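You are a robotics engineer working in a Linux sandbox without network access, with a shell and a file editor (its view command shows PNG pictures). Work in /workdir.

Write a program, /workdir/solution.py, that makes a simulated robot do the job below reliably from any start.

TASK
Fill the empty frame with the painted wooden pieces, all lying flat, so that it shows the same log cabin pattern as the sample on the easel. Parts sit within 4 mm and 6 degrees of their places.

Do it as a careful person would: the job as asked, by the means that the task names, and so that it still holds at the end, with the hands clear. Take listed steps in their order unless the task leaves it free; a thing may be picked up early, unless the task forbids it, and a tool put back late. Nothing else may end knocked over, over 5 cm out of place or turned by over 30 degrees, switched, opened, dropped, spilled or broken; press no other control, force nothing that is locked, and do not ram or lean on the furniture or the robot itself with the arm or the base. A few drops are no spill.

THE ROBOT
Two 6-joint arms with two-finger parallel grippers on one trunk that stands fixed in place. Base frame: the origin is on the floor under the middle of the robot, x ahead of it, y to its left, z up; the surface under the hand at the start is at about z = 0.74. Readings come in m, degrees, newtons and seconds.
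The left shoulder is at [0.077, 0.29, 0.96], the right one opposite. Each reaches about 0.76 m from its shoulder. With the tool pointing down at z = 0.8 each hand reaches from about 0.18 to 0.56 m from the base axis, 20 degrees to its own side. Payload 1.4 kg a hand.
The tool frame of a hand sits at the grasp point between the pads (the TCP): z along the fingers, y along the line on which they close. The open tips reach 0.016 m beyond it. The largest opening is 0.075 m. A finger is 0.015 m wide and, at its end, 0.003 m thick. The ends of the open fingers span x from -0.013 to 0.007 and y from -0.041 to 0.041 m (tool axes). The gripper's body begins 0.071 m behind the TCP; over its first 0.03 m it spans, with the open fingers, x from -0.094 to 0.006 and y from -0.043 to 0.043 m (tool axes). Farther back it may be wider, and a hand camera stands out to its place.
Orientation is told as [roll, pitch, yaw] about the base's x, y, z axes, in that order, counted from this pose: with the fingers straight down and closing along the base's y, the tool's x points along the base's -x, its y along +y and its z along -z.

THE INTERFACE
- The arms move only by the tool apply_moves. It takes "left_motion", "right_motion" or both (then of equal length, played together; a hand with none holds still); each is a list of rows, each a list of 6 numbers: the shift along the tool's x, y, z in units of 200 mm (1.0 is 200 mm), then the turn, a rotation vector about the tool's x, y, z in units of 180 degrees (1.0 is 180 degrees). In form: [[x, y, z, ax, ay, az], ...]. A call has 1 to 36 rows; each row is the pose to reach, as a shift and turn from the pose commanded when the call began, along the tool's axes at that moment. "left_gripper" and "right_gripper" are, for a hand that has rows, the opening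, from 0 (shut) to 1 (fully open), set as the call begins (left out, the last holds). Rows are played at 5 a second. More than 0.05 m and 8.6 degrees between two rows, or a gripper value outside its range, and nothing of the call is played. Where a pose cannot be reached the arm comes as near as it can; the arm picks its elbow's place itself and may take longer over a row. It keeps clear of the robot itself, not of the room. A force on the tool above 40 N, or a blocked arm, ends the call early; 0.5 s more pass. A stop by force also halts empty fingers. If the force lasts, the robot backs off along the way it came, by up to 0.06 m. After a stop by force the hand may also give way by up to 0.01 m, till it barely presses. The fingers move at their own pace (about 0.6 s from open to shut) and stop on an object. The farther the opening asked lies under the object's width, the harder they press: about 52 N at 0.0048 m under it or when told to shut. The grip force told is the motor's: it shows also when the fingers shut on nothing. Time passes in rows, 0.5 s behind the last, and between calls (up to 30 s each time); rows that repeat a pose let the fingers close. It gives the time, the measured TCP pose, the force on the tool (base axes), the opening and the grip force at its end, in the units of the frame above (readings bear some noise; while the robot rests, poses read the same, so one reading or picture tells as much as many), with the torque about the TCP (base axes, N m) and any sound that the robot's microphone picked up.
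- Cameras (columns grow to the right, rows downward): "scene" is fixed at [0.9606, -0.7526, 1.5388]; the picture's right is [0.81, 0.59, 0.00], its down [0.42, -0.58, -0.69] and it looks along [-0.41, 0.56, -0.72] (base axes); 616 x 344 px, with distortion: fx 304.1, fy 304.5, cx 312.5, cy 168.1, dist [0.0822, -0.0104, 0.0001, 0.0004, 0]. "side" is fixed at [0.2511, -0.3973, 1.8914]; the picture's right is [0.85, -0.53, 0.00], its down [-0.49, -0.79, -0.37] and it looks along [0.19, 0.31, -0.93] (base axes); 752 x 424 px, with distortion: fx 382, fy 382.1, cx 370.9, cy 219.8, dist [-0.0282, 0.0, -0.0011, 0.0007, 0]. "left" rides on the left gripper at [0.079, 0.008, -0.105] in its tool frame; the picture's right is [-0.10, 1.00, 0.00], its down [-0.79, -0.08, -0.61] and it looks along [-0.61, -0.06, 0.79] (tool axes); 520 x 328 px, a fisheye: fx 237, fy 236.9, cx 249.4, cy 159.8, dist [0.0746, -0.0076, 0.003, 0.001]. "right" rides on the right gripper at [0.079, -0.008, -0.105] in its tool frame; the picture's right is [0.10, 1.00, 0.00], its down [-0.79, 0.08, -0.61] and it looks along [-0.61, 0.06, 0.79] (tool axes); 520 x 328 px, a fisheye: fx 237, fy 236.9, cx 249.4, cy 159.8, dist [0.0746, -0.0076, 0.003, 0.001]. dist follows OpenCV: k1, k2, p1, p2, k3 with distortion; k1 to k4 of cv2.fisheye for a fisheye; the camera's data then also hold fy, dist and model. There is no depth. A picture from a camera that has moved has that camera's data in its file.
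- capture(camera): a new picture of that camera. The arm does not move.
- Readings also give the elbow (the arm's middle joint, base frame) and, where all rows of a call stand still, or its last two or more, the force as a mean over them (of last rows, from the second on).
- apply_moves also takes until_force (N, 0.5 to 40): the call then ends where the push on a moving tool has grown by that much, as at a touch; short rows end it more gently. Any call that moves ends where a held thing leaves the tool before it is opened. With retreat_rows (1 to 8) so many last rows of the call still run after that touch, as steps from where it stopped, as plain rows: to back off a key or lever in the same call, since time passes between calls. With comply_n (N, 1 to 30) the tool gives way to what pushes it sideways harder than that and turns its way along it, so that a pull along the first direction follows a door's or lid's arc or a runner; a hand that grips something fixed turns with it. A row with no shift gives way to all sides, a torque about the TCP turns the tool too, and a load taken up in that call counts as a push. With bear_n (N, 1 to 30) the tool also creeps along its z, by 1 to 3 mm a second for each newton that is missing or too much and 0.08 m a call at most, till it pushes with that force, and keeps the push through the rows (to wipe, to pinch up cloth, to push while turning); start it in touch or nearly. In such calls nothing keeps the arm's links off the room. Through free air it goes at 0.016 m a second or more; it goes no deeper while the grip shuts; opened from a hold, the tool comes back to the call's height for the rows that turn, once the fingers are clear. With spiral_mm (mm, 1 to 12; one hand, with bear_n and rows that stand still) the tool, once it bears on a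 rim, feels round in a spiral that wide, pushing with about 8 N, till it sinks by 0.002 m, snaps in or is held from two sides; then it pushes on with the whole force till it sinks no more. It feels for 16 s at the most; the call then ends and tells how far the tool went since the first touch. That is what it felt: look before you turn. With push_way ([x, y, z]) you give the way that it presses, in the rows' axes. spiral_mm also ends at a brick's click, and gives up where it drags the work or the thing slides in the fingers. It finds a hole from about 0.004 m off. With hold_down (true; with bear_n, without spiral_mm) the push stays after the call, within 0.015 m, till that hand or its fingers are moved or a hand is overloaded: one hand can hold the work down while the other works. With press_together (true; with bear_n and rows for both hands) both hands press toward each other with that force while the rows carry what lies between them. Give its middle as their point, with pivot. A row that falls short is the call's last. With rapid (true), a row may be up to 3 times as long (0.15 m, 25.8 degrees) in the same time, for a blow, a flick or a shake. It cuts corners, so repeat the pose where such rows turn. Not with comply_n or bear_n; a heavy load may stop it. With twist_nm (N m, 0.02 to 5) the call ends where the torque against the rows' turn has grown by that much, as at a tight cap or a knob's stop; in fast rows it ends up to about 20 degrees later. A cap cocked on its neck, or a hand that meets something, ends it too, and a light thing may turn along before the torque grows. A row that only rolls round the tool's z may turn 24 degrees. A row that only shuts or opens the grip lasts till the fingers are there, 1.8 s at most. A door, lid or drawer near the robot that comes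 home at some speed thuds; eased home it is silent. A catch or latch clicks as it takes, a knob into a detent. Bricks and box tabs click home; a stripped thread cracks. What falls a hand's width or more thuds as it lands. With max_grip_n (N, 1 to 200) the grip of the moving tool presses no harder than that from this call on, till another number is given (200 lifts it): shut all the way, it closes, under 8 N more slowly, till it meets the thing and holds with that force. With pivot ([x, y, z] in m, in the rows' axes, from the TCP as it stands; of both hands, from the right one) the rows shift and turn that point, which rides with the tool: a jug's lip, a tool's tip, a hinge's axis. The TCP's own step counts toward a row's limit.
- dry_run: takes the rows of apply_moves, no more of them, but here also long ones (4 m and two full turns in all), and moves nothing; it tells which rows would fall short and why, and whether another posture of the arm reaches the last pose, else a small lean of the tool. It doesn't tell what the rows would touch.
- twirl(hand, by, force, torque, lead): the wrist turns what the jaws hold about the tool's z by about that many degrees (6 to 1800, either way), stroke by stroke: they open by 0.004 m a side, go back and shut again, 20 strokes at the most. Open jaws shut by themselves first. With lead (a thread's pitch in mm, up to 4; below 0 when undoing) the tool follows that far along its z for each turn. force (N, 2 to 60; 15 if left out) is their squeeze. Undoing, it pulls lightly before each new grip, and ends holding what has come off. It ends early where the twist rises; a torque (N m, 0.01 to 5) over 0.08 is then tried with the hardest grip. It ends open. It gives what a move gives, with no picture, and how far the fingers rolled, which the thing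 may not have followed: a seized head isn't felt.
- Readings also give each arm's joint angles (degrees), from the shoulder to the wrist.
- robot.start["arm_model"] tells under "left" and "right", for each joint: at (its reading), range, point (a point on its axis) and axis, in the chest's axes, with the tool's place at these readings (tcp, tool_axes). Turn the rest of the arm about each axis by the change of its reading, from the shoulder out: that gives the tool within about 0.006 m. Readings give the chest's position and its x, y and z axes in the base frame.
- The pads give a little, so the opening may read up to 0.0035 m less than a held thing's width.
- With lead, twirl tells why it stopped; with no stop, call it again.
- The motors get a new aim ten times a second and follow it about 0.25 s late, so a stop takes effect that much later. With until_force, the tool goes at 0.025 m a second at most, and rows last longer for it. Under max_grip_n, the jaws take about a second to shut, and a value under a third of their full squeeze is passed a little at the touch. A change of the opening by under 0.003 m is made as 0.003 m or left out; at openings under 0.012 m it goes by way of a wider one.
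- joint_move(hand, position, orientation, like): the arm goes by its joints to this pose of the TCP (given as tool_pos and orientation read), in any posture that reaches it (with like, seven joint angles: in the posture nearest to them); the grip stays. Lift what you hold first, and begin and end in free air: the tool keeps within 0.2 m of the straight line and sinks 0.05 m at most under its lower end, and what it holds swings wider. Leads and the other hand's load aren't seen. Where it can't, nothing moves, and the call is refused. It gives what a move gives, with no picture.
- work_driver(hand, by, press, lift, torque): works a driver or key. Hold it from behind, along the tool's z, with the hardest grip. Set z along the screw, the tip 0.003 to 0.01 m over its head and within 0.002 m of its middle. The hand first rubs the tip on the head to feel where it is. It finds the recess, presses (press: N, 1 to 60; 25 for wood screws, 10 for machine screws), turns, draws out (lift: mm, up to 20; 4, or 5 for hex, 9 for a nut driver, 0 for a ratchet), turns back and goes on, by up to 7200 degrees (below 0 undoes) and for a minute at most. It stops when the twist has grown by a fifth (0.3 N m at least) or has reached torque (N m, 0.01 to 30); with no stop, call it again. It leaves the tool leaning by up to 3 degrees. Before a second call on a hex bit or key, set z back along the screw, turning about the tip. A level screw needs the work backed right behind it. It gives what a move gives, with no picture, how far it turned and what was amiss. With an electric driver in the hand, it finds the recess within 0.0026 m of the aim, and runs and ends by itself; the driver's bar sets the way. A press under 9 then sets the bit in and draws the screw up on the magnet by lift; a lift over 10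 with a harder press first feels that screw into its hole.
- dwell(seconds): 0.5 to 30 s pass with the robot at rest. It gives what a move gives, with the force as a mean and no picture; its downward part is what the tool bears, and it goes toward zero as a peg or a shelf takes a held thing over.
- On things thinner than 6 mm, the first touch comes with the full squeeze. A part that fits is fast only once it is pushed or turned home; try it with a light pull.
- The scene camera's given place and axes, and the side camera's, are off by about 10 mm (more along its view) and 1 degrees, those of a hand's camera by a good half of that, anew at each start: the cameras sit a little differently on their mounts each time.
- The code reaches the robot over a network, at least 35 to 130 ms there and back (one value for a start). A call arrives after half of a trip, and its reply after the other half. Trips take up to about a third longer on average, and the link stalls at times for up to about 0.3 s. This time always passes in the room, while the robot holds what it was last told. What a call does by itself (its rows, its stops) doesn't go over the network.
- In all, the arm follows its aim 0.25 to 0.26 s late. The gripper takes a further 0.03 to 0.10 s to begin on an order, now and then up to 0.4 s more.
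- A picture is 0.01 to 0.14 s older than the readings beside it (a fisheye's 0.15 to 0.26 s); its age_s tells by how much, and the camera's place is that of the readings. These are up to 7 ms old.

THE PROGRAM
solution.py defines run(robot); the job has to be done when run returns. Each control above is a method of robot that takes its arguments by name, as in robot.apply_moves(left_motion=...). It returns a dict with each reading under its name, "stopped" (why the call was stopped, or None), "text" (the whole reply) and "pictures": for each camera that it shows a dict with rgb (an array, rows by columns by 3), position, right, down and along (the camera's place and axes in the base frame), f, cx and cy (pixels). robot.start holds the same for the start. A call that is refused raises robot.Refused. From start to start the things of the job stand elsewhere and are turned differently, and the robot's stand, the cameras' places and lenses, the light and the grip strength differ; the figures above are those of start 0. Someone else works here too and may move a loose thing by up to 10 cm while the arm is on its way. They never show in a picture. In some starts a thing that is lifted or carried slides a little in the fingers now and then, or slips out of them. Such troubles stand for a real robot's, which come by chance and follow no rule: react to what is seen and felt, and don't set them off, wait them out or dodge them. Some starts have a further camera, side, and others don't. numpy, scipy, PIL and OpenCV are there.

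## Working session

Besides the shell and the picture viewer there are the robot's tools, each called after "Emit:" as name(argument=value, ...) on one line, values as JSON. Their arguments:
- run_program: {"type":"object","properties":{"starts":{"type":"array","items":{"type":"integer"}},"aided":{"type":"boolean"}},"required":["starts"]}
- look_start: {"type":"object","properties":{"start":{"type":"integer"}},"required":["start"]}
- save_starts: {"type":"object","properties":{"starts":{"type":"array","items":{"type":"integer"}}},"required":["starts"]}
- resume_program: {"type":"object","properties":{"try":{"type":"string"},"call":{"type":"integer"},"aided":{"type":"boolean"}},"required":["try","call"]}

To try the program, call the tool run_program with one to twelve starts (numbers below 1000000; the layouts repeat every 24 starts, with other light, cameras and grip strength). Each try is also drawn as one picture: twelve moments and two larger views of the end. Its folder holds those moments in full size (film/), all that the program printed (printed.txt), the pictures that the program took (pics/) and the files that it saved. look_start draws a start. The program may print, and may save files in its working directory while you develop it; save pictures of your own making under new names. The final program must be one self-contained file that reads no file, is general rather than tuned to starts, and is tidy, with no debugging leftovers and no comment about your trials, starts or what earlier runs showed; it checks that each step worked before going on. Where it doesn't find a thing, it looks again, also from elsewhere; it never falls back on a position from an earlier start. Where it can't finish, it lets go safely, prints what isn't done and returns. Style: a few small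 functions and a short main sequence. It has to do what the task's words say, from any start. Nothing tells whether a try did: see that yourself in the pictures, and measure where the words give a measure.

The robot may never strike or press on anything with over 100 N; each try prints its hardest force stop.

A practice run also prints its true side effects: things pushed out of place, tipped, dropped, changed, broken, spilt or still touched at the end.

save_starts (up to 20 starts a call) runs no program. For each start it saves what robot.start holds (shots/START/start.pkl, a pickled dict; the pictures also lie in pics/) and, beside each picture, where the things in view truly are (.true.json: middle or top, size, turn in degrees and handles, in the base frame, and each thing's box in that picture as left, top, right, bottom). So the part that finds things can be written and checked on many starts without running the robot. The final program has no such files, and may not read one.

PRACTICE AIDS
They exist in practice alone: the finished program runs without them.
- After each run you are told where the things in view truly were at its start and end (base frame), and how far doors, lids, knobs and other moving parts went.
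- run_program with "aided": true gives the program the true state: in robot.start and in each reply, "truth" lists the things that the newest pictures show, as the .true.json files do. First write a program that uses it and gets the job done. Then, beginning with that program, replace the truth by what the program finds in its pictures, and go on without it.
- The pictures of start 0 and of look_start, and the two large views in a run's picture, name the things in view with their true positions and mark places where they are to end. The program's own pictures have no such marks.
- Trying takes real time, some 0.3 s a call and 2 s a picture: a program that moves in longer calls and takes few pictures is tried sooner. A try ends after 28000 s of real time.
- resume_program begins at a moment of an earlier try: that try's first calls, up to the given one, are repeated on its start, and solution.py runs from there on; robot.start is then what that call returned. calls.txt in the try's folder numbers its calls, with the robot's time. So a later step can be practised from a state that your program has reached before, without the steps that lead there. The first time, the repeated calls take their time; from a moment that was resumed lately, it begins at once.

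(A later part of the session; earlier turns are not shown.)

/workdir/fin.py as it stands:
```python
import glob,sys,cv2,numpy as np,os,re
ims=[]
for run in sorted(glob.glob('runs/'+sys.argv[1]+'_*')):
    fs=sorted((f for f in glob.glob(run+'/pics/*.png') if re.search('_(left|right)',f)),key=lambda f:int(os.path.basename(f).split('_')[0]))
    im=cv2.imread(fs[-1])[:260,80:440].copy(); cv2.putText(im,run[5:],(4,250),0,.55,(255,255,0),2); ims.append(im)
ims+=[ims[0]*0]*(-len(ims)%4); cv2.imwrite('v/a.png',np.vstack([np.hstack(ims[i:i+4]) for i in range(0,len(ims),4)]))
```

Emit:
run_program(starts=[168,169,170,171,172,173,174,175,176,177,178,179])

```text
start 168: the program ran to its end; ended at 3432 s after 2049 calls; force stops 0; side effects: none; picture: runs/036_start168/film.png
truly, at the start (base frame, m): empty frame middle [0.483, -0.151, 0.747], turned 179.0 degrees; red wooden square middle [0.427, 0.007, 0.749], turned -127.0 degrees; white wooden strip middle [0.558, -0.508, 0.749], turned -44.0 degrees; white wooden strip middle [0.505, 0.035, 0.749], turned -19.0 degrees; green wooden strip middle [0.294, 0.014, 0.749], turned 48.0 degrees; green wooden strip middle [0.46, 0.349, 0.749], turned -97.0 degrees; yellow wooden strip middle [0.327, 0.178, 0.749], turned -20.0 degrees; yellow wooden strip middle [0.526, -0.399, 0.749], turned -106.0 degrees; blue wooden strip middle [0.605, 0.385, 0.749], turned 80.0 degrees; blue wooden strip middle [0.424, -0.347, 0.749], turned 69.0 degrees; pink wooden strip middle [0.691, -0.086, 0.749], turned -43.0 degrees; pink wooden strip middle [0.547, -0.611, 0.749], turned 128.0 degrees; purple wooden strip middle [0.548, 0.163, 0.749], turned 116.0 degrees; purple wooden strip middle [0.692, -0.181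, 0.749], turned -9.0 degrees; cream wooden strip middle [0.69, 0.155, 0.749], turned -153.0 degrees; cream wooden strip middle [0.57, -0.3, 0.749], turned -6.0 degrees
truly, at the end (base frame, m): empty frame middle [0.482, -0.155, 0.747], turned 176.0 degrees; red wooden square middle [0.427, 0.007, 0.749], turned -127.0 degrees; white wooden strip middle [0.558, -0.508, 0.749], turned -44.0 degrees; white wooden strip middle [0.505, 0.035, 0.749], turned -19.0 degrees; green wooden strip middle [0.29, 0.009, 0.749], turned 46.0 degrees; green wooden strip middle [0.46, 0.349, 0.749], turned -97.0 degrees; yellow wooden strip middle [0.327, 0.183, 0.749], turned -11.0 degrees; yellow wooden strip middle [0.526, -0.399, 0.749], turned -106.0 degrees; blue wooden strip middle [0.605, 0.385, 0.749], turned 80.0 degrees; blue wooden strip middle [0.424, -0.347, 0.749], turned 69.0 degrees; pink wooden strip middle [0.691, -0.086, 0.749], turned -43.0 degrees; pink wooden strip middle [0.547, -0.611, 0.749], turned 128.0 degrees; purple wooden strip middle [0.548, 0.163, 0.749], turned 116.0 degrees; purple wooden strip middle [0.692, -0.181, 0.749], turned -9.0 degrees; cream wooden strip middle [0.33, -0.089, 0.749], turned 58.0 degrees; cream wooden strip middle [0.57, -0.3, 0.749], turned -6.0 degrees
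Not done: the teal piece of 180 mm is not in its place.
Not done: the cream piece of 144 mm is not in its place.
Not done: the purple piece of 144 mm is not in its place.
Not done: the pink piece of 108 mm is not in its place.
Not done: the blue piece of 108 mm is not in its place.
Not done: the yellow piece of 72 mm is not in its place.
Not done: the green piece of 72 mm is not in its place.
Not done: the white piece of 36 mm is not in its place.
Not done: the red piece of 36 mm is not in its place.
Not done: the white piece of 54 mm is not in its place.
Not done: the green piece of 54 mm is not in its place.
Not done: the yellow piece of 90 mm is not in its place.
Not done: the blue piece of 90 mm is not in its place.
Not done: the pink piece of 126 mm is not in its place.
Not done: the purple piece of 126 mm is not in its place.
Not done: the cream piece of 162 mm is not in its place.
Not done: the teal piece of 162 mm is not in its place.

start 169: the program ran to its end; ended at 1250 s after 708 calls; force stops 0; side effects: none; picture: runs/036_start169/film.png
truly, at the start (base frame, m): empty frame middle [0.569, -0.139, 0.747], turned 11.0 degrees; red wooden square middle [0.31, 0.06, 0.749], turned -125.0 degrees; white wooden strip middle [0.322, -0.182, 0.749], turned -141.0 degrees; white wooden strip middle [0.566, 0.069, 0.749], turned -141.0 degrees; green wooden strip middle [0.313, 0.2, 0.749], turned -22.0 degrees; green wooden strip middle [0.499, 0.038, 0.749], turned -98.0 degrees; yellow wooden strip middle [0.372, 0.119, 0.749], turned -83.0 degrees; yellow wooden strip middle [0.449, -0.612, 0.749], turned -85.0 degrees; blue wooden strip middle [0.375, -0.052, 0.749], turned -119.0 degrees; blue wooden strip middle [0.665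, -0.357, 0.749], turned 155.0 degrees; pink wooden strip middle [0.33, -0.3, 0.749], turned -69.0 degrees; pink wooden strip middle [0.323, -0.503, 0.749], turned 113.0 degrees; purple wooden strip middle [0.507, 0.351, 0.749], turned -57.0 degrees; purple wooden strip middle [0.476, -0.434, 0.749], turned 0.0 degrees; cream wooden strip middle [0.506, 0.193, 0.749], turned 138.0 degrees; cream wooden strip middle [0.464, -0.334, 0.749], turned 35.0 degrees
truly, at the end (base frame, m): empty frame middle [0.574, -0.137, 0.747], turned 10.0 degrees; red wooden square middle [0.575, -0.135, 0.755], turned -171.0 degrees; white wooden strip middle [0.602, -0.131, 0.755], turned 100.0 degrees; white wooden strip middle [0.589, -0.16, 0.755], turned -170.0 degrees; green wooden strip middle [0.551, -0.148, 0.755], turned -81.0 degrees; green wooden strip middle [0.571, -0.109, 0.755], turned -170.0 degrees; yellow wooden strip middle [0.62, -0.128, 0.755], turned -80.0 degrees; yellow wooden strip middle [0.592, -0.178, 0.755], turned 10.0 degrees; blue wooden strip middle [0.533, -0.152, 0.755], turned -80.0 degrees; blue wooden strip middle [0.568, -0.091, 0.755], turned -170.0 degrees; pink wooden strip middle [0.637, -0.125, 0.755], turned -80.0 degrees; pink wooden strip middle [0.594, -0.196, 0.755], turned -170.0 degrees; purple wooden strip middle [0.515, -0.155, 0.755], turned -81.0 degrees; purple wooden strip middle [0.564, -0.073, 0.755], turned 10.0 degrees; cream wooden strip middle [0.655, -0.122, 0.755], turned 100.0 degrees; cream wooden strip middle [0.597, -0.214, 0.755], turned 10.0 degrees

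start 170: the program ran to its end; ended at 1028 s after 582 calls; force stops 0; side effects: none; picture: runs/036_start170/film.png
truly, at the start (base frame, m): empty frame middle [0.529, 0.042, 0.747], turned -88.0 degrees; red wooden square middle [0.707, 0.439, 0.749], turned -52.0 degrees; white wooden strip middle [0.281, -0.157, 0.749], turned -87.0 degrees; white wooden strip middle [0.606, 0.289, 0.749], turned -19.0 degrees; green wooden strip middle [0.589, 0.504, 0.749], turned -64.0 degrees; green wooden strip middle [0.615, 0.437, 0.749], turned -8.0 degrees; yellow wooden strip middle [0.51, 0.334, 0.749], turned -158.0 degrees; yellow wooden strip middle [0.299, -0.271, 0.749], turned 139.0 degrees; blue wooden strip middle [0.359, 0.545, 0.749], turned -90.0 degrees; blue wooden strip middle [0.308, -0.05, 0.749], turned -18.0 degrees; pink wooden strip middle [0.286, 0.074, 0.749], turned 132.0 degrees; pink wooden strip middle [0.581, -0.418, 0.749], turned -36.0 degrees; purple wooden strip middle [0.27, 0.31, 0.749], turned -108.0 degrees; purple wooden strip middle [0.644, -0.231, 0.749], turned -110.0 degrees; cream wooden strip middle [0.455, 0.45, 0.749], turned 119.0 degrees; cream wooden strip middle [0.47, -0.162, 0.749], turned -45.0 degrees
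truly, at the end (base frame, m): empty frame middle [0.53, 0.042, 0.747], turned -88.0 degrees; red wooden square middle [0.531, 0.044, 0.755], turned -88.0 degrees; white wooden strip middle [0.558, 0.045, 0.755], turned -88.0 degrees; white wooden strip middle [0.541, 0.017, 0.755], turned 1.0 degrees; green wooden strip middle [0.504, 0.034, 0.755], turned 92.0 degrees; green wooden strip middle [0.53, 0.071, 0.755], turned 2.0 degrees; yellow wooden strip middle [0.576, 0.046, 0.755], turned 92.0 degrees; yellow wooden strip middle [0.542, -0.001, 0.755], turned -178.0 degrees; blue wooden strip middle [0.486, 0.033, 0.755], turned 92.0 degrees; blue wooden strip middle [0.529, 0.089, 0.755], turned 2.0 degrees; pink wooden strip middle [0.594, 0.046, 0.755], turned -88.0 degrees; pink wooden strip middle [0.542, -0.019, 0.755], turned 2.0 degrees; purple wooden strip middle [0.468, 0.033, 0.755], turned 92.0 degrees; purple wooden strip middle [0.528, 0.107, 0.755], turned 2.0 degrees; cream wooden strip middle [0.612, 0.047, 0.755], turned 92.0 degrees; cream wooden strip middle [0.542, -0.037, 0.755], turned 2.0 degrees

start 171: the program ran to its end; ended at 895 s after 535 calls; force stops 0; side effects: none; picture: runs/036_start171/film.png
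truly, at the start (base frame, m): empty frame middle [0.381, -0.044, 0.747], turned -92.0 degrees; red wooden square middle [0.671, 0.177, 0.749], turned 91.0 degrees; white wooden strip middle [0.446, -0.353, 0.749], turned -56.0 degrees; white wooden strip middle [0.557, -0.144, 0.749], turned 26.0 degrees; green wooden strip middle [0.395, 0.431, 0.749], turned -94.0 degrees; green wooden strip middle [0.488, 0.407, 0.749], turned -27.0 degrees; yellow wooden strip middle [0.376, 0.138, 0.749], turned 57.0 degrees; yellow wooden strip middle [0.693, -0.266, 0.749], turned 30.0 degrees; blue wooden strip middle [0.528, 0.321, 0.749], turned 37.0 degrees; blue wooden strip middle [0.456, -0.262, 0.749], turned -177.0 degrees; pink wooden strip middle [0.687, -0.178, 0.749], turned 178.0 degrees; pink wooden strip middle [0.461, -0.521, 0.749], turned 22.0 degrees; purple wooden strip middle [0.511, 0.213, 0.749], turned -15.0 degrees; purple wooden strip middle [0.328, -0.27, 0.749], turned -60.0 degrees; cream wooden strip middle [0.319, 0.253, 0.749], turned 144.0 degrees; cream wooden strip middle [0.475, -0.2, 0.749], turned -8.0 degrees
truly, at the end (base frame, m): empty frame middle [0.381, -0.044, 0.747], turned -92.0 degrees; red wooden square middle [0.381, -0.042, 0.755], turned 89.0 degrees; white wooden strip middle [0.409, -0.043, 0.755], turned 88.0 degrees; white wooden strip middle [0.39, -0.069, 0.755], turned -2.0 degrees; green wooden strip middle [0.354, -0.05, 0.755], turned 89.0 degrees; green wooden strip middle [0.384, -0.015, 0.755], turned -2.0 degrees; yellow wooden strip middle [0.428, -0.043, 0.755], turned -92.0 degrees; yellow wooden strip middle [0.39, -0.087, 0.755], turned -2.0 degrees; blue wooden strip middle [0.337, -0.05, 0.755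], turned -91.0 degrees; blue wooden strip middle [0.383, 0.003, 0.755], turned 178.0 degrees; pink wooden strip middle [0.446, -0.044, 0.755], turned -92.0 degrees; pink wooden strip middle [0.39, -0.105, 0.755], turned -2.0 degrees; purple wooden strip middle [0.319, -0.049, 0.755], turned -91.0 degrees; purple wooden strip middle [0.384, 0.021, 0.755], turned -2.0 degrees; cream wooden strip middle [0.463, -0.045, 0.755], turned 88.0 degrees; cream wooden strip middle [0.389, -0.124, 0.755], turned -1.0 degrees

start 172: the program ran to its end; ended at 935 s after 539 calls; force stops 0; side effects: none; picture: runs/036_start172/film.png
truly, at the start (base frame, m): empty frame middle [0.498, -0.141, 0.747], turned -88.0 degrees; red wooden square middle [0.572, 0.018, 0.749], turned -40.0 degrees; white wooden strip middle [0.258, -0.439, 0.749], turned 97.0 degrees; white wooden strip middle [0.567, 0.255, 0.749], turned 77.0 degrees; green wooden strip middle [0.247, 0.014, 0.749], turned 112.0 degrees; green wooden strip middle [0.465, 0.313, 0.749], turned 109.0 degrees; yellow wooden strip middle [0.415, 0.09, 0.749], turned 90.0 degrees; yellow wooden strip middle [0.397, -0.492, 0.749], turned -33.0 degrees; blue wooden strip middle [0.446, 0.229, 0.749], turned -175.0 degrees; blue wooden strip middle [0.334, -0.338, 0.749], turned 167.0 degrees; pink wooden strip middle [0.455, -0.306, 0.749], turned -31.0 degrees; pink wooden strip middle [0.556, -0.597, 0.749], turned -86.0 degrees; purple wooden strip middle [0.562, 0.131, 0.749], turned -180.0 degrees; purple wooden strip middle [0.606, -0.457, 0.749], turned 139.0 degrees; cream wooden strip middle [0.346, 0.324, 0.749], turned -24.0 degrees; cream wooden strip middle [0.611, -0.32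, 0.749], turned 168.0 degrees
truly, at the end (base frame, m): empty frame middle [0.497, -0.142, 0.747], turned -88.0 degrees; red wooden square middle [0.498, -0.14, 0.755], turned -88.0 degrees; white wooden strip middle [0.525, -0.139, 0.755], turned -88.0 degrees; white wooden strip middle [0.508, -0.166, 0.755], turned -178.0 degrees; green wooden strip middle [0.472, -0.15, 0.755], turned 92.0 degrees; green wooden strip middle [0.497, -0.113, 0.755], turned -178.0 degrees; yellow wooden strip middle [0.543, -0.138, 0.755], turned 92.0 degrees; yellow wooden strip middle [0.509, -0.185, 0.755], turned 2.0 degrees; blue wooden strip middle [0.453, -0.151, 0.755], turned 92.0 degrees; blue wooden strip middle [0.496, -0.095, 0.755], turned -178.0 degrees; pink wooden strip middle [0.561, -0.138, 0.755], turned -88.0 degrees; pink wooden strip middle [0.509, -0.202, 0.755], turned 2.0 degrees; purple wooden strip middle [0.435, -0.152, 0.755], turned 92.0 degrees; purple wooden strip middle [0.495, -0.077, 0.755], turned -178.0 degrees; cream wooden strip middle [0.579, -0.137, 0.755], turned 92.0 degrees; cream wooden strip middle [0.51, -0.221, 0.755], turned -178.0 degrees

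start 173: the program ran to its end; ended at 918 s after 560 calls; force stops 0; side effects: none; picture: runs/036_start173/film.png
truly, at the start (base frame, m): empty frame middle [0.409, 0.043, 0.747], turned -176.0 degrees; red wooden square middle [0.613, 0.128, 0.749], turned -108.0 degrees; white wooden strip middle [0.379, -0.2, 0.749], turned -74.0 degrees; white wooden strip middle [0.64, 0.353, 0.749], turned 76.0 degrees; green wooden strip middle [0.563, 0.277, 0.749], turned -144.0 degrees; green wooden strip middle [0.734, 0.381, 0.749], turned 171.0 degrees; yellow wooden strip middle [0.401, 0.308, 0.749], turned 55.0 degrees; yellow wooden strip middle [0.466, -0.248, 0.749], turned 151.0 degrees; blue wooden strip middle [0.297, 0.489, 0.749], turned -170.0 degrees; blue wooden strip middle [0.418, -0.49, 0.749], turned -140.0 degrees; pink wooden strip middle [0.719, -0.267, 0.749], turned -123.0 degrees; pink wooden strip middle [0.43, -0.41, 0.749], turned 3.0 degrees; purple wooden strip middle [0.494, 0.307, 0.749], turned -84.0 degrees; purple wooden strip middle [0.547, -0.158, 0.749], turned -152.0 degrees; cream wooden strip middle [0.311, 0.3, 0.749], turned 92.0 degrees; cream wooden strip middle [0.626, 0.002, 0.749], turned 106.0 degrees
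truly, at the end (base frame, m): empty frame middle [0.408, 0.044, 0.747], turned -175.0 degrees; red wooden square middle [0.41, 0.046, 0.755], turned -176.0 degrees; white wooden strip middle [0.437, 0.048, 0.755], turned -85.0 degrees; white wooden strip middle [0.421, 0.02, 0.755], turned -176.0 degrees; green wooden strip middle [0.384, 0.035, 0.755], turned 94.0 degrees; green wooden strip middle [0.408, 0.073, 0.755], turned -175.0 degrees; yellow wooden strip middle [0.455, 0.05, 0.755], turned -85.0 degrees; yellow wooden strip middle [0.422, 0.002, 0.755], turned -176.0 degrees; blue wooden strip middle [0.366, 0.033, 0.755], turned 95.0 degrees; blue wooden strip middle [0.406, 0.091, 0.755], turned -175.0 degrees; pink wooden strip middle [0.472, 0.051, 0.755], turned -85.0 degrees; pink wooden strip middle [0.423, -0.016, 0.755], turned 4.0 degrees; purple wooden strip middle [0.347, 0.032, 0.755], turned 95.0 degrees; purple wooden strip middle [0.404, 0.108, 0.755], turned -175.0 degrees; cream wooden strip middle [0.49, 0.052, 0.755], turned -85.0 degrees; cream wooden strip middle [0.425, -0.035, 0.755], turned -176.0 degrees

start 174: the program ran to its end; ended at 1307 s after 720 calls; force stops 0; side effects: none; picture: runs/036_start174/film.png
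truly, at the start (base frame, m): empty frame middle [0.544, -0.066, 0.747], turned -90.0 degrees; red wooden square middle [0.54, 0.106, 0.749], turned 154.0 degrees; white wooden strip middle [0.461, -0.204, 0.749], turned -36.0 degrees; white wooden strip middle [0.616, 0.201, 0.749], turned -122.0 degrees; green wooden strip middle [0.406, 0.349, 0.749], turned 174.0 degrees; green wooden strip middle [0.664, 0.341, 0.749], turned 16.0 degrees; yellow wooden strip middle [0.424, 0.112, 0.749], turned 140.0 degrees; yellow wooden strip middle [0.729, -0.338, 0.749], turned 102.0 degrees; blue wooden strip middle [0.516, 0.256, 0.749], turned -15.0 degrees; blue wooden strip middle [0.394, -0.102, 0.749], turned 102.0 degrees; pink wooden strip middle [0.719, -0.203, 0.749], turned 175.0 degrees; pink wooden strip middle [0.573, -0.469, 0.749], turned 6.0 degrees; purple wooden strip middle [0.526, 0.422, 0.749], turned 127.0 degrees; purple wooden strip middle [0.765, -0.442, 0.749], turned 167.0 degrees; cream wooden strip middle [0.748, 0.242, 0.749], turned -89.0 degrees; cream wooden strip middle [0.537, -0.321, 0.749], turned 11.0 degrees
truly, at the end (base frame, m): empty frame middle [0.545, -0.065, 0.747], turned -90.0 degrees; red wooden square middle [0.547, -0.063, 0.755], turned 90.0 degrees; white wooden strip middle [0.573, -0.064, 0.755], turned -90.0 degrees; white wooden strip middle [0.555, -0.091, 0.755], turned 179.0 degrees; green wooden strip middle [0.519, -0.073, 0.755], turned -91.0 degrees; green wooden strip middle [0.547, -0.036, 0.755], turned 0.0 degrees; yellow wooden strip middle [0.591, -0.064, 0.755], turned 90.0 degrees; yellow wooden strip middle [0.555, -0.109, 0.755], turned 179.0 degrees; blue wooden strip middle [0.501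, -0.073, 0.755], turned -91.0 degrees; blue wooden strip middle [0.546, -0.018, 0.755], turned 0.0 degrees; pink wooden strip middle [0.609, -0.064, 0.755], turned -90.0 degrees; pink wooden strip middle [0.555, -0.127, 0.755], turned -1.0 degrees; purple wooden strip middle [0.483, -0.072, 0.755], turned 90.0 degrees; purple wooden strip middle [0.546, -0.001, 0.755], turned 0.0 degrees; cream wooden strip middle [0.627, -0.064, 0.755], turned -90.0 degrees; cream wooden strip middle [0.554, -0.145, 0.755], turned 0.0 degrees

start 175: the program ran to its end; ended at 1186 s after 663 calls; force stops 0; side effects: none; picture: runs/036_start175/film.png
truly, at the start (base frame, m): empty frame middle [0.536, 0.061, 0.747], turned -88.0 degrees; red wooden square middle [0.533, 0.313, 0.749], turned -68.0 degrees; white wooden strip middle [0.712, -0.351, 0.749], turned -22.0 degrees; white wooden strip middle [0.418, 0.223, 0.749], turned -4.0 degrees; green wooden strip middle [0.445, 0.304, 0.749], turned 5.0 degrees; green wooden strip middle [0.39, 0.396, 0.749], turned 83.0 degrees; yellow wooden strip middle [0.29, 0.247, 0.749], turned -60.0 degrees; yellow wooden strip middle [0.22, -0.02, 0.749], turned -180.0 degrees; blue wooden strip middle [0.766, 0.254, 0.749], turned -123.0 degrees; blue wooden strip middle [0.5, -0.505, 0.749], turned 146.0 degrees; pink wooden strip middle [0.311, -0.36, 0.749], turned -109.0 degrees; pink wooden strip middle [0.461, -0.412, 0.749], turned 2.0 degrees; purple wooden strip middle [0.616, 0.474, 0.749], turned -159.0 degrees; purple wooden strip middle [0.636, -0.274, 0.749], turned 178.0 degrees; cream wooden strip middle [0.388, 0.516, 0.749], turned -14.0 degrees; cream wooden strip middle [0.462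, -0.2, 0.749], turned 35.0 degrees
truly, at the end (base frame, m): empty frame middle [0.537, 0.062, 0.747], turned -88.0 degrees; red wooden square middle [0.539, 0.063, 0.755], turned -88.0 degrees; white wooden strip middle [0.565, 0.064, 0.755], turned 92.0 degrees; white wooden strip middle [0.548, 0.036, 0.755], turned 2.0 degrees; green wooden strip middle [0.512, 0.053, 0.755], turned -88.0 degrees; green wooden strip middle [0.537, 0.09, 0.755], turned 2.0 degrees; yellow wooden strip middle [0.583, 0.065, 0.755], turned 92.0 degrees; yellow wooden strip middle [0.549, 0.019, 0.755], turned -178.0 degrees; blue wooden strip middle [0.494, 0.053, 0.755], turned 92.0 degrees; blue wooden strip middle [0.536, 0.108, 0.755], turned 2.0 degrees; pink wooden strip middle [0.601, 0.065, 0.755], turned 92.0 degrees; pink wooden strip middle [0.549, 0.0, 0.755], turned 2.0 degrees; purple wooden strip middle [0.475, 0.052, 0.755], turned 92.0 degrees; purple wooden strip middle [0.536, 0.126, 0.755], turned 2.0 degrees; cream wooden strip middle [0.619, 0.066, 0.755], turned -88.0 degrees; cream wooden strip middle [0.55, -0.019, 0.755], turned 2.0 degrees

start 176: the program ran to its end; ended at 1240 s after 708 calls; force stops 0; side effects: none; picture: runs/036_start176/film.png
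truly, at the start (base frame, m): empty frame middle [0.548, 0.05, 0.747], turned -93.0 degrees; red wooden square middle [0.503, 0.25, 0.749], turned 76.0 degrees; white wooden strip middle [0.404, -0.154, 0.749], turned -142.0 degrees; white wooden strip middle [0.572, 0.263, 0.749], turned -74.0 degrees; green wooden strip middle [0.368, 0.5, 0.749], turned 114.0 degrees; green wooden strip middle [0.561, 0.555, 0.749], turned 153.0 degrees; yellow wooden strip middle [0.359, 0.223, 0.749], turned -163.0 degrees; yellow wooden strip middle [0.362, -0.044, 0.749], turned 164.0 degrees; blue wooden strip middle [0.423, 0.401, 0.749], turned -168.0 degrees; blue wooden strip middle [0.742, -0.185, 0.749], turned 24.0 degrees; pink wooden strip middle [0.589, -0.151, 0.749], turned 12.0 degrees; pink wooden strip middle [0.518, -0.312, 0.749], turned -178.0 degrees; purple wooden strip middle [0.753, 0.227, 0.749], turned -56.0 degrees; purple wooden strip middle [0.297, -0.362, 0.749], turned 88.0 degrees; cream wooden strip middle [0.581, 0.384, 0.749], turned 135.0 degrees; cream wooden strip middle [0.553, -0.201, 0.749], turned 4.0 degrees
truly, at the end (base frame, m): empty frame middle [0.549, 0.051, 0.747], turned -92.0 degrees; red wooden square middle [0.551, 0.052, 0.755], turned -93.0 degrees; white wooden strip middle [0.578, 0.051, 0.755], turned -93.0 degrees; white wooden strip middle [0.558, 0.024, 0.755], turned -3.0 degrees; green wooden strip middle [0.523, 0.044, 0.755], turned 87.0 degrees; green wooden strip middle [0.552, 0.079, 0.755], turned 177.0 degrees; yellow wooden strip middle [0.595, 0.05, 0.755], turned -93.0 degrees; yellow wooden strip middle [0.557, 0.007, 0.755], turned 177.0 degrees; blue wooden strip middle [0.505, 0.045, 0.755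], turned 87.0 degrees; blue wooden strip middle [0.553, 0.097, 0.755], turned 177.0 degrees; pink wooden strip middle [0.613, 0.049, 0.755], turned 88.0 degrees; pink wooden strip middle [0.557, -0.011, 0.755], turned 177.0 degrees; purple wooden strip middle [0.487, 0.046, 0.755], turned -93.0 degrees; purple wooden strip middle [0.552, 0.115, 0.755], turned 178.0 degrees; cream wooden strip middle [0.631, 0.048, 0.755], turned 88.0 degrees; cream wooden strip middle [0.555, -0.029, 0.755], turned -3.0 degrees

start 177: the program ran to its end; ended at 1194 s after 636 calls; force stops 0; side effects: none; picture: runs/036_start177/film.png
truly, at the start (base frame, m): empty frame middle [0.55, -0.001, 0.747], turned -91.0 degrees; red wooden square middle [0.374, 0.049, 0.749], turned 144.0 degrees; white wooden strip middle [0.632, -0.154, 0.749], turned -47.0 degrees; white wooden strip middle [0.542, 0.505, 0.749], turned -32.0 degrees; green wooden strip middle [0.468, 0.265, 0.749], turned 150.0 degrees; green wooden strip middle [0.513, 0.164, 0.749], turned -96.0 degrees; yellow wooden strip middle [0.647, 0.208, 0.749], turned 56.0 degrees; yellow wooden strip middle [0.357, -0.365, 0.749], turned -58.0 degrees; blue wooden strip middle [0.424, 0.526, 0.749], turned -107.0 degrees; blue wooden strip middle [0.755, -0.24, 0.749], turned -80.0 degrees; pink wooden strip middle [0.594, -0.316, 0.749], turned 81.0 degrees; pink wooden strip middle [0.476, -0.386, 0.749], turned -81.0 degrees; purple wooden strip middle [0.349, 0.348, 0.749], turned 89.0 degrees; purple wooden strip middle [0.525, -0.338, 0.749], turned -96.0 degrees; cream wooden strip middle [0.54, 0.445, 0.749], turned 1.0 degrees; cream wooden strip middle [0.467, -0.185, 0.749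], turned -162.0 degrees
truly, at the end (base frame, m): empty frame middle [0.551, 0.0, 0.747], turned -91.0 degrees; red wooden square middle [0.553, 0.001, 0.755], turned 89.0 degrees; white wooden strip middle [0.58, 0.001, 0.755], turned -91.0 degrees; white wooden strip middle [0.561, -0.026, 0.755], turned -1.0 degrees; green wooden strip middle [0.525, -0.007, 0.755], turned 89.0 degrees; green wooden strip middle [0.553, 0.028, 0.755], turned -1.0 degrees; yellow wooden strip middle [0.597, 0.001, 0.755], turned -91.0 degrees; yellow wooden strip middle [0.561, -0.043, 0.755], turned -1.0 degrees; blue wooden strip middle [0.508, -0.007, 0.755], turned 89.0 degrees; blue wooden strip middle [0.553, 0.046, 0.755], turned 179.0 degrees; pink wooden strip middle [0.615, 0.0, 0.755], turned 89.0 degrees; pink wooden strip middle [0.56, -0.062, 0.755], turned -1.0 degrees; purple wooden strip middle [0.489, -0.007, 0.755], turned -91.0 degrees; purple wooden strip middle [0.553, 0.064, 0.755], turned 179.0 degrees; cream wooden strip middle [0.633, 0.0, 0.755], turned -91.0 degrees; cream wooden strip middle [0.559, -0.08, 0.755], turned 179.0 degrees

start 178: the program ran to its end; ended at 832 s after 494 calls; force stops 0; side effects: none; picture: runs/036_start178/film.png
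truly, at the start (base frame, m): empty frame middle [0.415, -0.038, 0.747], turned 89.0 degrees; red wooden square middle [0.259, 0.276, 0.749], turned -164.0 degrees; white wooden strip middle [0.502, -0.215, 0.749], turned 15.0 degrees; white wooden strip middle [0.387, 0.239, 0.749], turned -143.0 degrees; green wooden strip middle [0.341, 0.423, 0.749], turned -139.0 degrees; green wooden strip middle [0.591, 0.43, 0.749], turned -117.0 degrees; yellow wooden strip middle [0.374, 0.166, 0.749], turned -160.0 degrees; yellow wooden strip middle [0.467, -0.321, 0.749], turned 139.0 degrees; blue wooden strip middle [0.467, 0.33, 0.749], turned 162.0 degrees; blue wooden strip middle [0.44, -0.497, 0.749], turned 142.0 degrees; pink wooden strip middle [0.682, -0.088, 0.749], turned -2.0 degrees; pink wooden strip middle [0.665, -0.387, 0.749], turned 140.0 degrees; purple wooden strip middle [0.591, 0.279, 0.749], turned 48.0 degrees; purple wooden strip middle [0.359, -0.3, 0.749], turned -93.0 degrees; cream wooden strip middle [0.601, 0.513, 0.749], turned -167.0 degrees; cream wooden strip middle [0.636, -0.183, 0.749], turned -8.0 degrees
truly, at the end (base frame, m): empty frame middle [0.415, -0.037, 0.747], turned 89.0 degrees; red wooden square middle [0.416, -0.036, 0.755], turned 89.0 degrees; white wooden strip middle [0.444, -0.037, 0.755], turned 88.0 degrees; white wooden strip middle [0.425, -0.063, 0.755], turned 178.0 degrees; green wooden strip middle [0.389, -0.044, 0.755], turned 89.0 degrees; green wooden strip middle [0.417, -0.009, 0.755], turned 179.0 degrees; yellow wooden strip middle [0.461, -0.037, 0.755], turned 88.0 degrees; yellow wooden strip middle [0.424, -0.081, 0.755], turned 178.0 degrees; blue wooden strip middle [0.371,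 -0.044, 0.755], turned 88.0 degrees; blue wooden strip middle [0.417, 0.009, 0.755], turned 179.0 degrees; pink wooden strip middle [0.479, -0.037, 0.755], turned 89.0 degrees; pink wooden strip middle [0.423, -0.099, 0.755], turned 179.0 degrees; purple wooden strip middle [0.353, -0.043, 0.755], turned -91.0 degrees; purple wooden strip middle [0.418, 0.027, 0.755], turned 179.0 degrees; cream wooden strip middle [0.497, -0.038, 0.755], turned 89.0 degrees; cream wooden strip middle [0.423, -0.117, 0.755], turned -1.0 degrees

start 179: the program ran to its end; ended at 1268 s after 692 calls; force stops 0; side effects: none; picture: runs/036_start179/film.png
truly, at the start (base frame, m): empty frame middle [0.551, 0.07, 0.747], turned -93.0 degrees; red wooden square middle [0.716, 0.304, 0.749], turned 82.0 degrees; white wooden strip middle [0.416, -0.199, 0.749], turned 107.0 degrees; white wooden strip middle [0.68, 0.494, 0.749], turned 119.0 degrees; green wooden strip middle [0.386, 0.316, 0.749], turned 43.0 degrees; green wooden strip middle [0.59, 0.38, 0.749], turned -62.0 degrees; yellow wooden strip middle [0.357, 0.191, 0.749], turned -107.0 degrees; yellow wooden strip middle [0.524, -0.263, 0.749], turned 64.0 degrees; blue wooden strip middle [0.472, 0.368, 0.749], turned 92.0 degrees; blue wooden strip middle [0.464, -0.127, 0.749], turned -18.0 degrees; pink wooden strip middle [0.585, -0.107, 0.749], turned 26.0 degrees; pink wooden strip middle [0.414, -0.32, 0.749], turned 33.0 degrees; purple wooden strip middle [0.549, 0.284, 0.749], turned -2.0 degrees; purple wooden strip middle [0.352, -0.056, 0.749], turned -63.0 degrees; cream wooden strip middle [0.42, 0.554, 0.749], turned -28.0 degrees; cream wooden strip middle [0.749,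 -0.151, 0.749], turned -149.0 degrees
truly, at the end (base frame, m): empty frame middle [0.551, 0.07, 0.747], turned -93.0 degrees; red wooden square middle [0.553, 0.072, 0.755], turned -3.0 degrees; white wooden strip middle [0.58, 0.071, 0.755], turned 87.0 degrees; white wooden strip middle [0.56, 0.045, 0.755], turned -3.0 degrees; green wooden strip middle [0.526, 0.065, 0.755], turned -93.0 degrees; green wooden strip middle [0.554, 0.099, 0.755], turned -3.0 degrees; yellow wooden strip middle [0.598, 0.069, 0.755], turned -93.0 degrees; yellow wooden strip middle [0.559, 0.027, 0.755], turned -3.0 degrees; blue wooden strip middle [0.508, 0.066, 0.755], turned -93.0 degrees; blue wooden strip middle [0.555, 0.117, 0.755], turned -3.0 degrees; pink wooden strip middle [0.616, 0.068, 0.755], turned -93.0 degrees; pink wooden strip middle [0.558, 0.009, 0.755], turned -4.0 degrees; purple wooden strip middle [0.489, 0.067, 0.755], turned -93.0 degrees; purple wooden strip middle [0.557, 0.134, 0.755], turned -3.0 degrees; cream wooden strip middle [0.633, 0.067, 0.755], turned 87.0 degrees; cream wooden strip middle [0.557, -0.01, 0.755], turned -4.0 degrees
```

```bash
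cd /workdir && export OMP_NUM_THREADS=1 OPENBLAS_NUM_THREADS=1 && python fin.py 036; ls runs/036_start168 runs/036_start168/film; ls runs/036_start168/pics | wc -l; ls runs/036_start168/pics | head -8; sed -n '45,130p' runs/036_start168/calls.txt | cut -c1-150; for f in runs/036*/calls.txt; do echo "$f $(grep -c 'held thing' $f)"; done
```

```text
runs/036_start168:
calls.txt
film
film.png
pics
printed.txt
solution.py

runs/036_start168/film:
00_0s.png
01_77s.png
02_142s.png
03_298s.png
04_580s.png
05_885s.png
06_1096s.png
07_1494s.png
08_2044s.png
09_2651s.png
10_2940s.png
11_3432s.png
1404
000_left.json
000_left.png
000_right.json
000_right.png
000_scene.json
000_scene.png
000_side.json
000_side.png
45 36.9 s capture
46 38.1 s joint_move
47 38.5 s capture
48 39.9 s joint_move
49 53.2 s joint_move
50 56.8 s apply_moves
51 57.2 s capture
52 58.8 s apply_moves
53 59.2 s capture
54 60.7 s apply_moves
55 61.1 s capture
56 63.5 s apply_moves
57 64.0 s capture
58 66.3 s apply_moves
59 66.7 s capture
60 69.5 s apply_moves
61 70.3 s joint_move
62 77.0 s apply_moves
63 77.4 s capture
64 85.2 s apply_moves
65 86.0 s joint_move
66 89.5 s apply_moves
67 89.9 s capture
68 91.5 s apply_moves
69 91.9 s capture
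70 93.3 s apply_moves
71 93.7 s capture
72 96.1 s apply_moves
73 96.5 s capture
74 98.8 s apply_moves
75 99.3 s capture
76 102.1 s apply_moves
77 102.9 s joint_move
78 109.5 s apply_moves
79 110.0 s capture
80 117.6 s apply_moves
81 118.4 s joint_move
82 121.8 s apply_moves
83 122.3 s capture
84 123.8 s apply_moves
85 124.3 s capture
86 125.8 s apply_moves
87 126.2 s capture
88 128.7 s apply_moves
89 129.1 s capture
90 131.4 s apply_moves
91 131.8 s capture
92 134.6 s apply_moves
93 135.4 s joint_move
94 142.2 s apply_moves
95 142.6 s capture
96 144.8 s apply_moves
97 145.2 s capture
98 152.1 s apply_moves
99 152.9 s joint_move
100 157.9 s apply_moves
101 158.3 s capture
102 162.5 s apply_moves
103 162.9 s capture
104 166.9 s apply_moves
105 167.3 s capture
106 169.5 s apply_moves
107 170.3 s joint_move
108 174.8 s apply_moves
109 175.2 s capture
110 180.2 s apply_moves
111 180.6 s capture
112 182.6 s apply_moves
113 183.0 s capture
114 187.7 s apply_moves
115 188.1 s capture
116 192.0 s apply_moves
117 192.4 s capture
118 194.7 s apply_moves
119 195.1 s capture
120 198.5 s apply_moves
121 198.9 s capture
122 201.3 s apply_moves
123 201.8 s capture
124 207.1 s apply_moves
125 207.9 s joint_move
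126 212.6 s apply_moves
127 213.2 s capture
128 218.1 s apply_moves
129 218.9 s joint_move
130 223.8 s apply_moves
runs/036_start168/calls.txt 0
runs/036_start169/calls.txt 0
runs/036_start170/calls.txt 0
runs/036_start171/calls.txt 0
runs/036_start172/calls.txt 0
runs/036_start173/calls.txt 0
runs/036_start174/calls.txt 0
runs/036_start175/calls.txt 0
runs/036_start176/calls.txt 0
runs/036_start177/calls.txt 0
runs/036_start178/calls.txt 0
runs/036_start179/calls.txt 0
```

View /workdir/runs/036_start168/film.png

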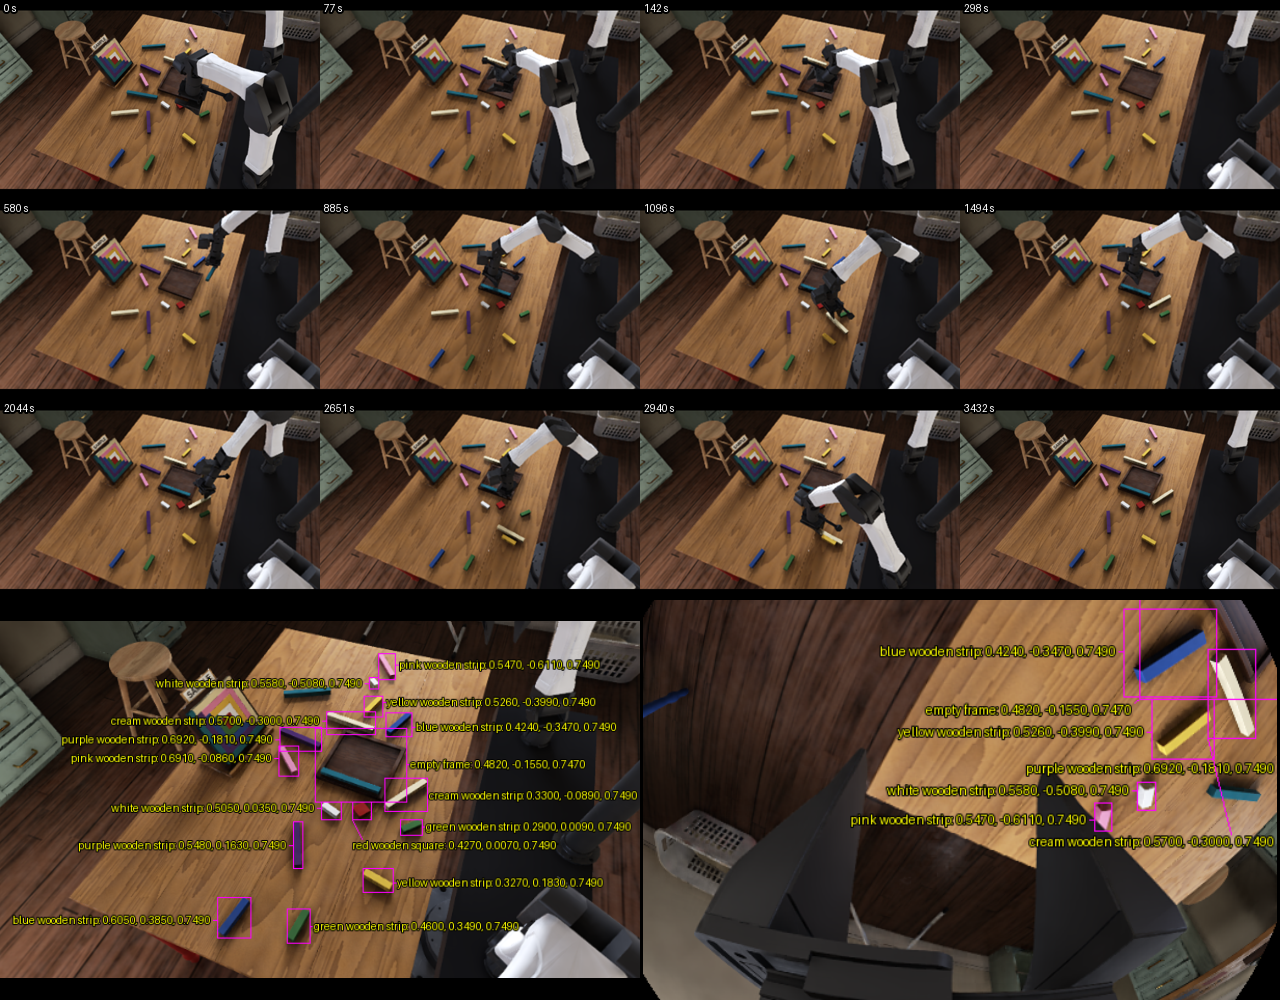

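View /workdir/v/a.png

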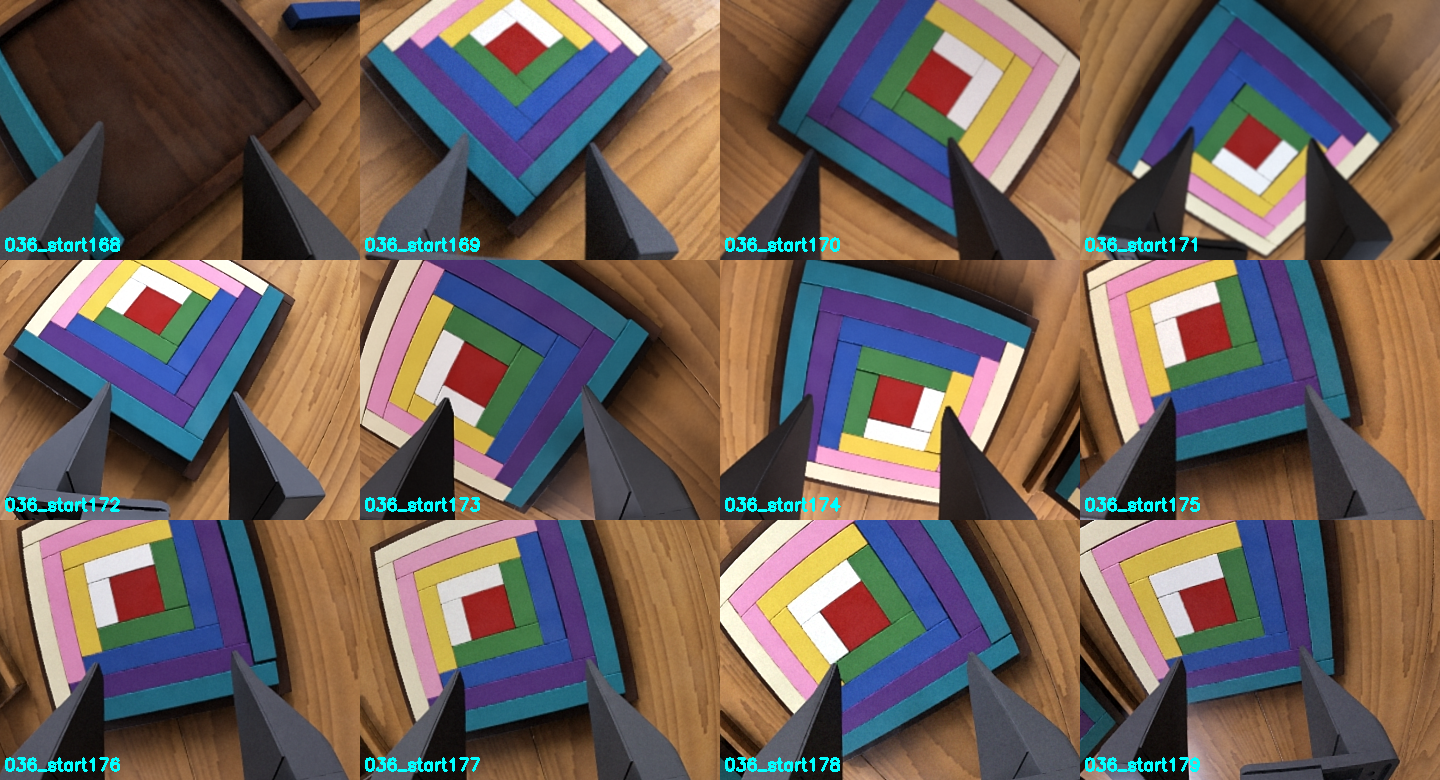

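```bash
cd /workdir && cat fin.py; python - <<'E'
import glob,cv2,numpy as np
fs=sorted(glob.glob('runs/036_start176/pics/*.png'))[-9:]
ims=[]
for f in fs:
    im=cv2.imread(f); cv2.putText(im,f.split('/')[-1],(4,18),0,.6,(255,255,0),2); ims.append(im)
cv2.imwrite('v/a.png',np.vstack([np.hstack(ims[i:i+3]) for i in (0,3,6)]))
im=cv2.imread('runs/036_start176/film.png'); print(im.shape); 
print(sorted(glob.glob('runs/036_start176/film/*')))
E
```

```text
import glob,sys,cv2,numpy as np,os,re
ims=[]
for run in sorted(glob.glob('runs/'+sys.argv[1]+'_*')):
    fs=sorted((f for f in glob.glob(run+'/pics/*.png') if re.search('_(left|right)',f)),key=lambda f:int(os.path.basename(f).split('_')[0]))
    im=cv2.imread(fs[-1])[:260,80:440].copy(); cv2.putText(im,run[5:],(4,250),0,.55,(255,255,0),2); ims.append(im)
ims+=[ims[0]*0]*(-len(ims)%4); cv2.imwrite('v/a.png',np.vstack([np.hstack(ims[i:i+4]) for i in range(0,len(ims),4)]))
(1000, 1280, 3)
['runs/036_start176/film/00_0s.png', 'runs/036_start176/film/01_33s.png', 'runs/036_start176/film/02_84s.png', 'runs/036_start176/film/03_141s.png', 'runs/036_start176/film/04_206s.png', 'runs/036_start176/film/05_286s.png', 'runs/036_start176/film/06_400s.png', 'runs/036_start176/film/07_559s.png', 'runs/036_start176/film/08_733s.png', 'runs/036_start176/film/09_903s.png', 'runs/036_start176/film/10_1055s.png', 'runs/036_start176/film/11_1240s.png']
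```

View /workdir/v/a.png

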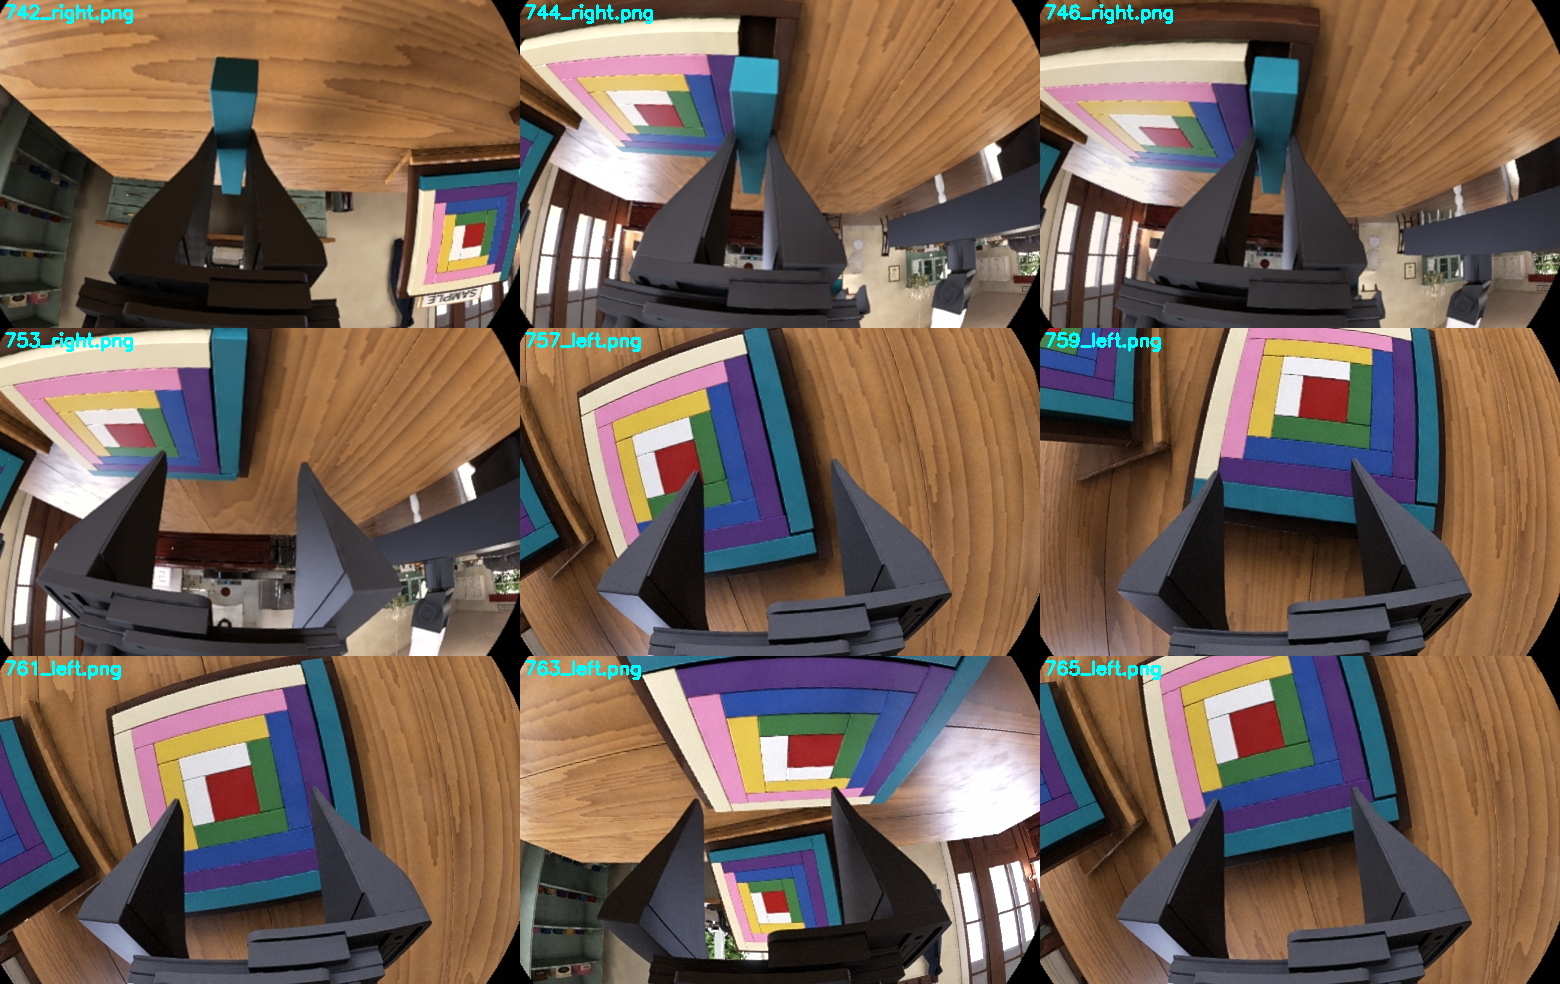

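```bash
cd /workdir && python - <<'E'
import cv2,numpy as np
def c(n,box,sc=4):
    im=cv2.imread(f'runs/036_start176/pics/{n}.png'); x,y,w,h=box; im=(255*(im[y:y+h,x:x+w]/255.)**0.6).astype(np.uint8); return cv2.resize(im,None,fx=sc,fy=sc,interpolation=cv2.INTER_CUBIC)
cv2.imwrite('v/a.png',np.hstack([c('753_right',(190,0,80,240)),c('757_left',(210,0,110,240)),c('759_left',(350,0,90,240)),c('765_left',(280,0,110,240))]))
E
```

```text
(no output)
```

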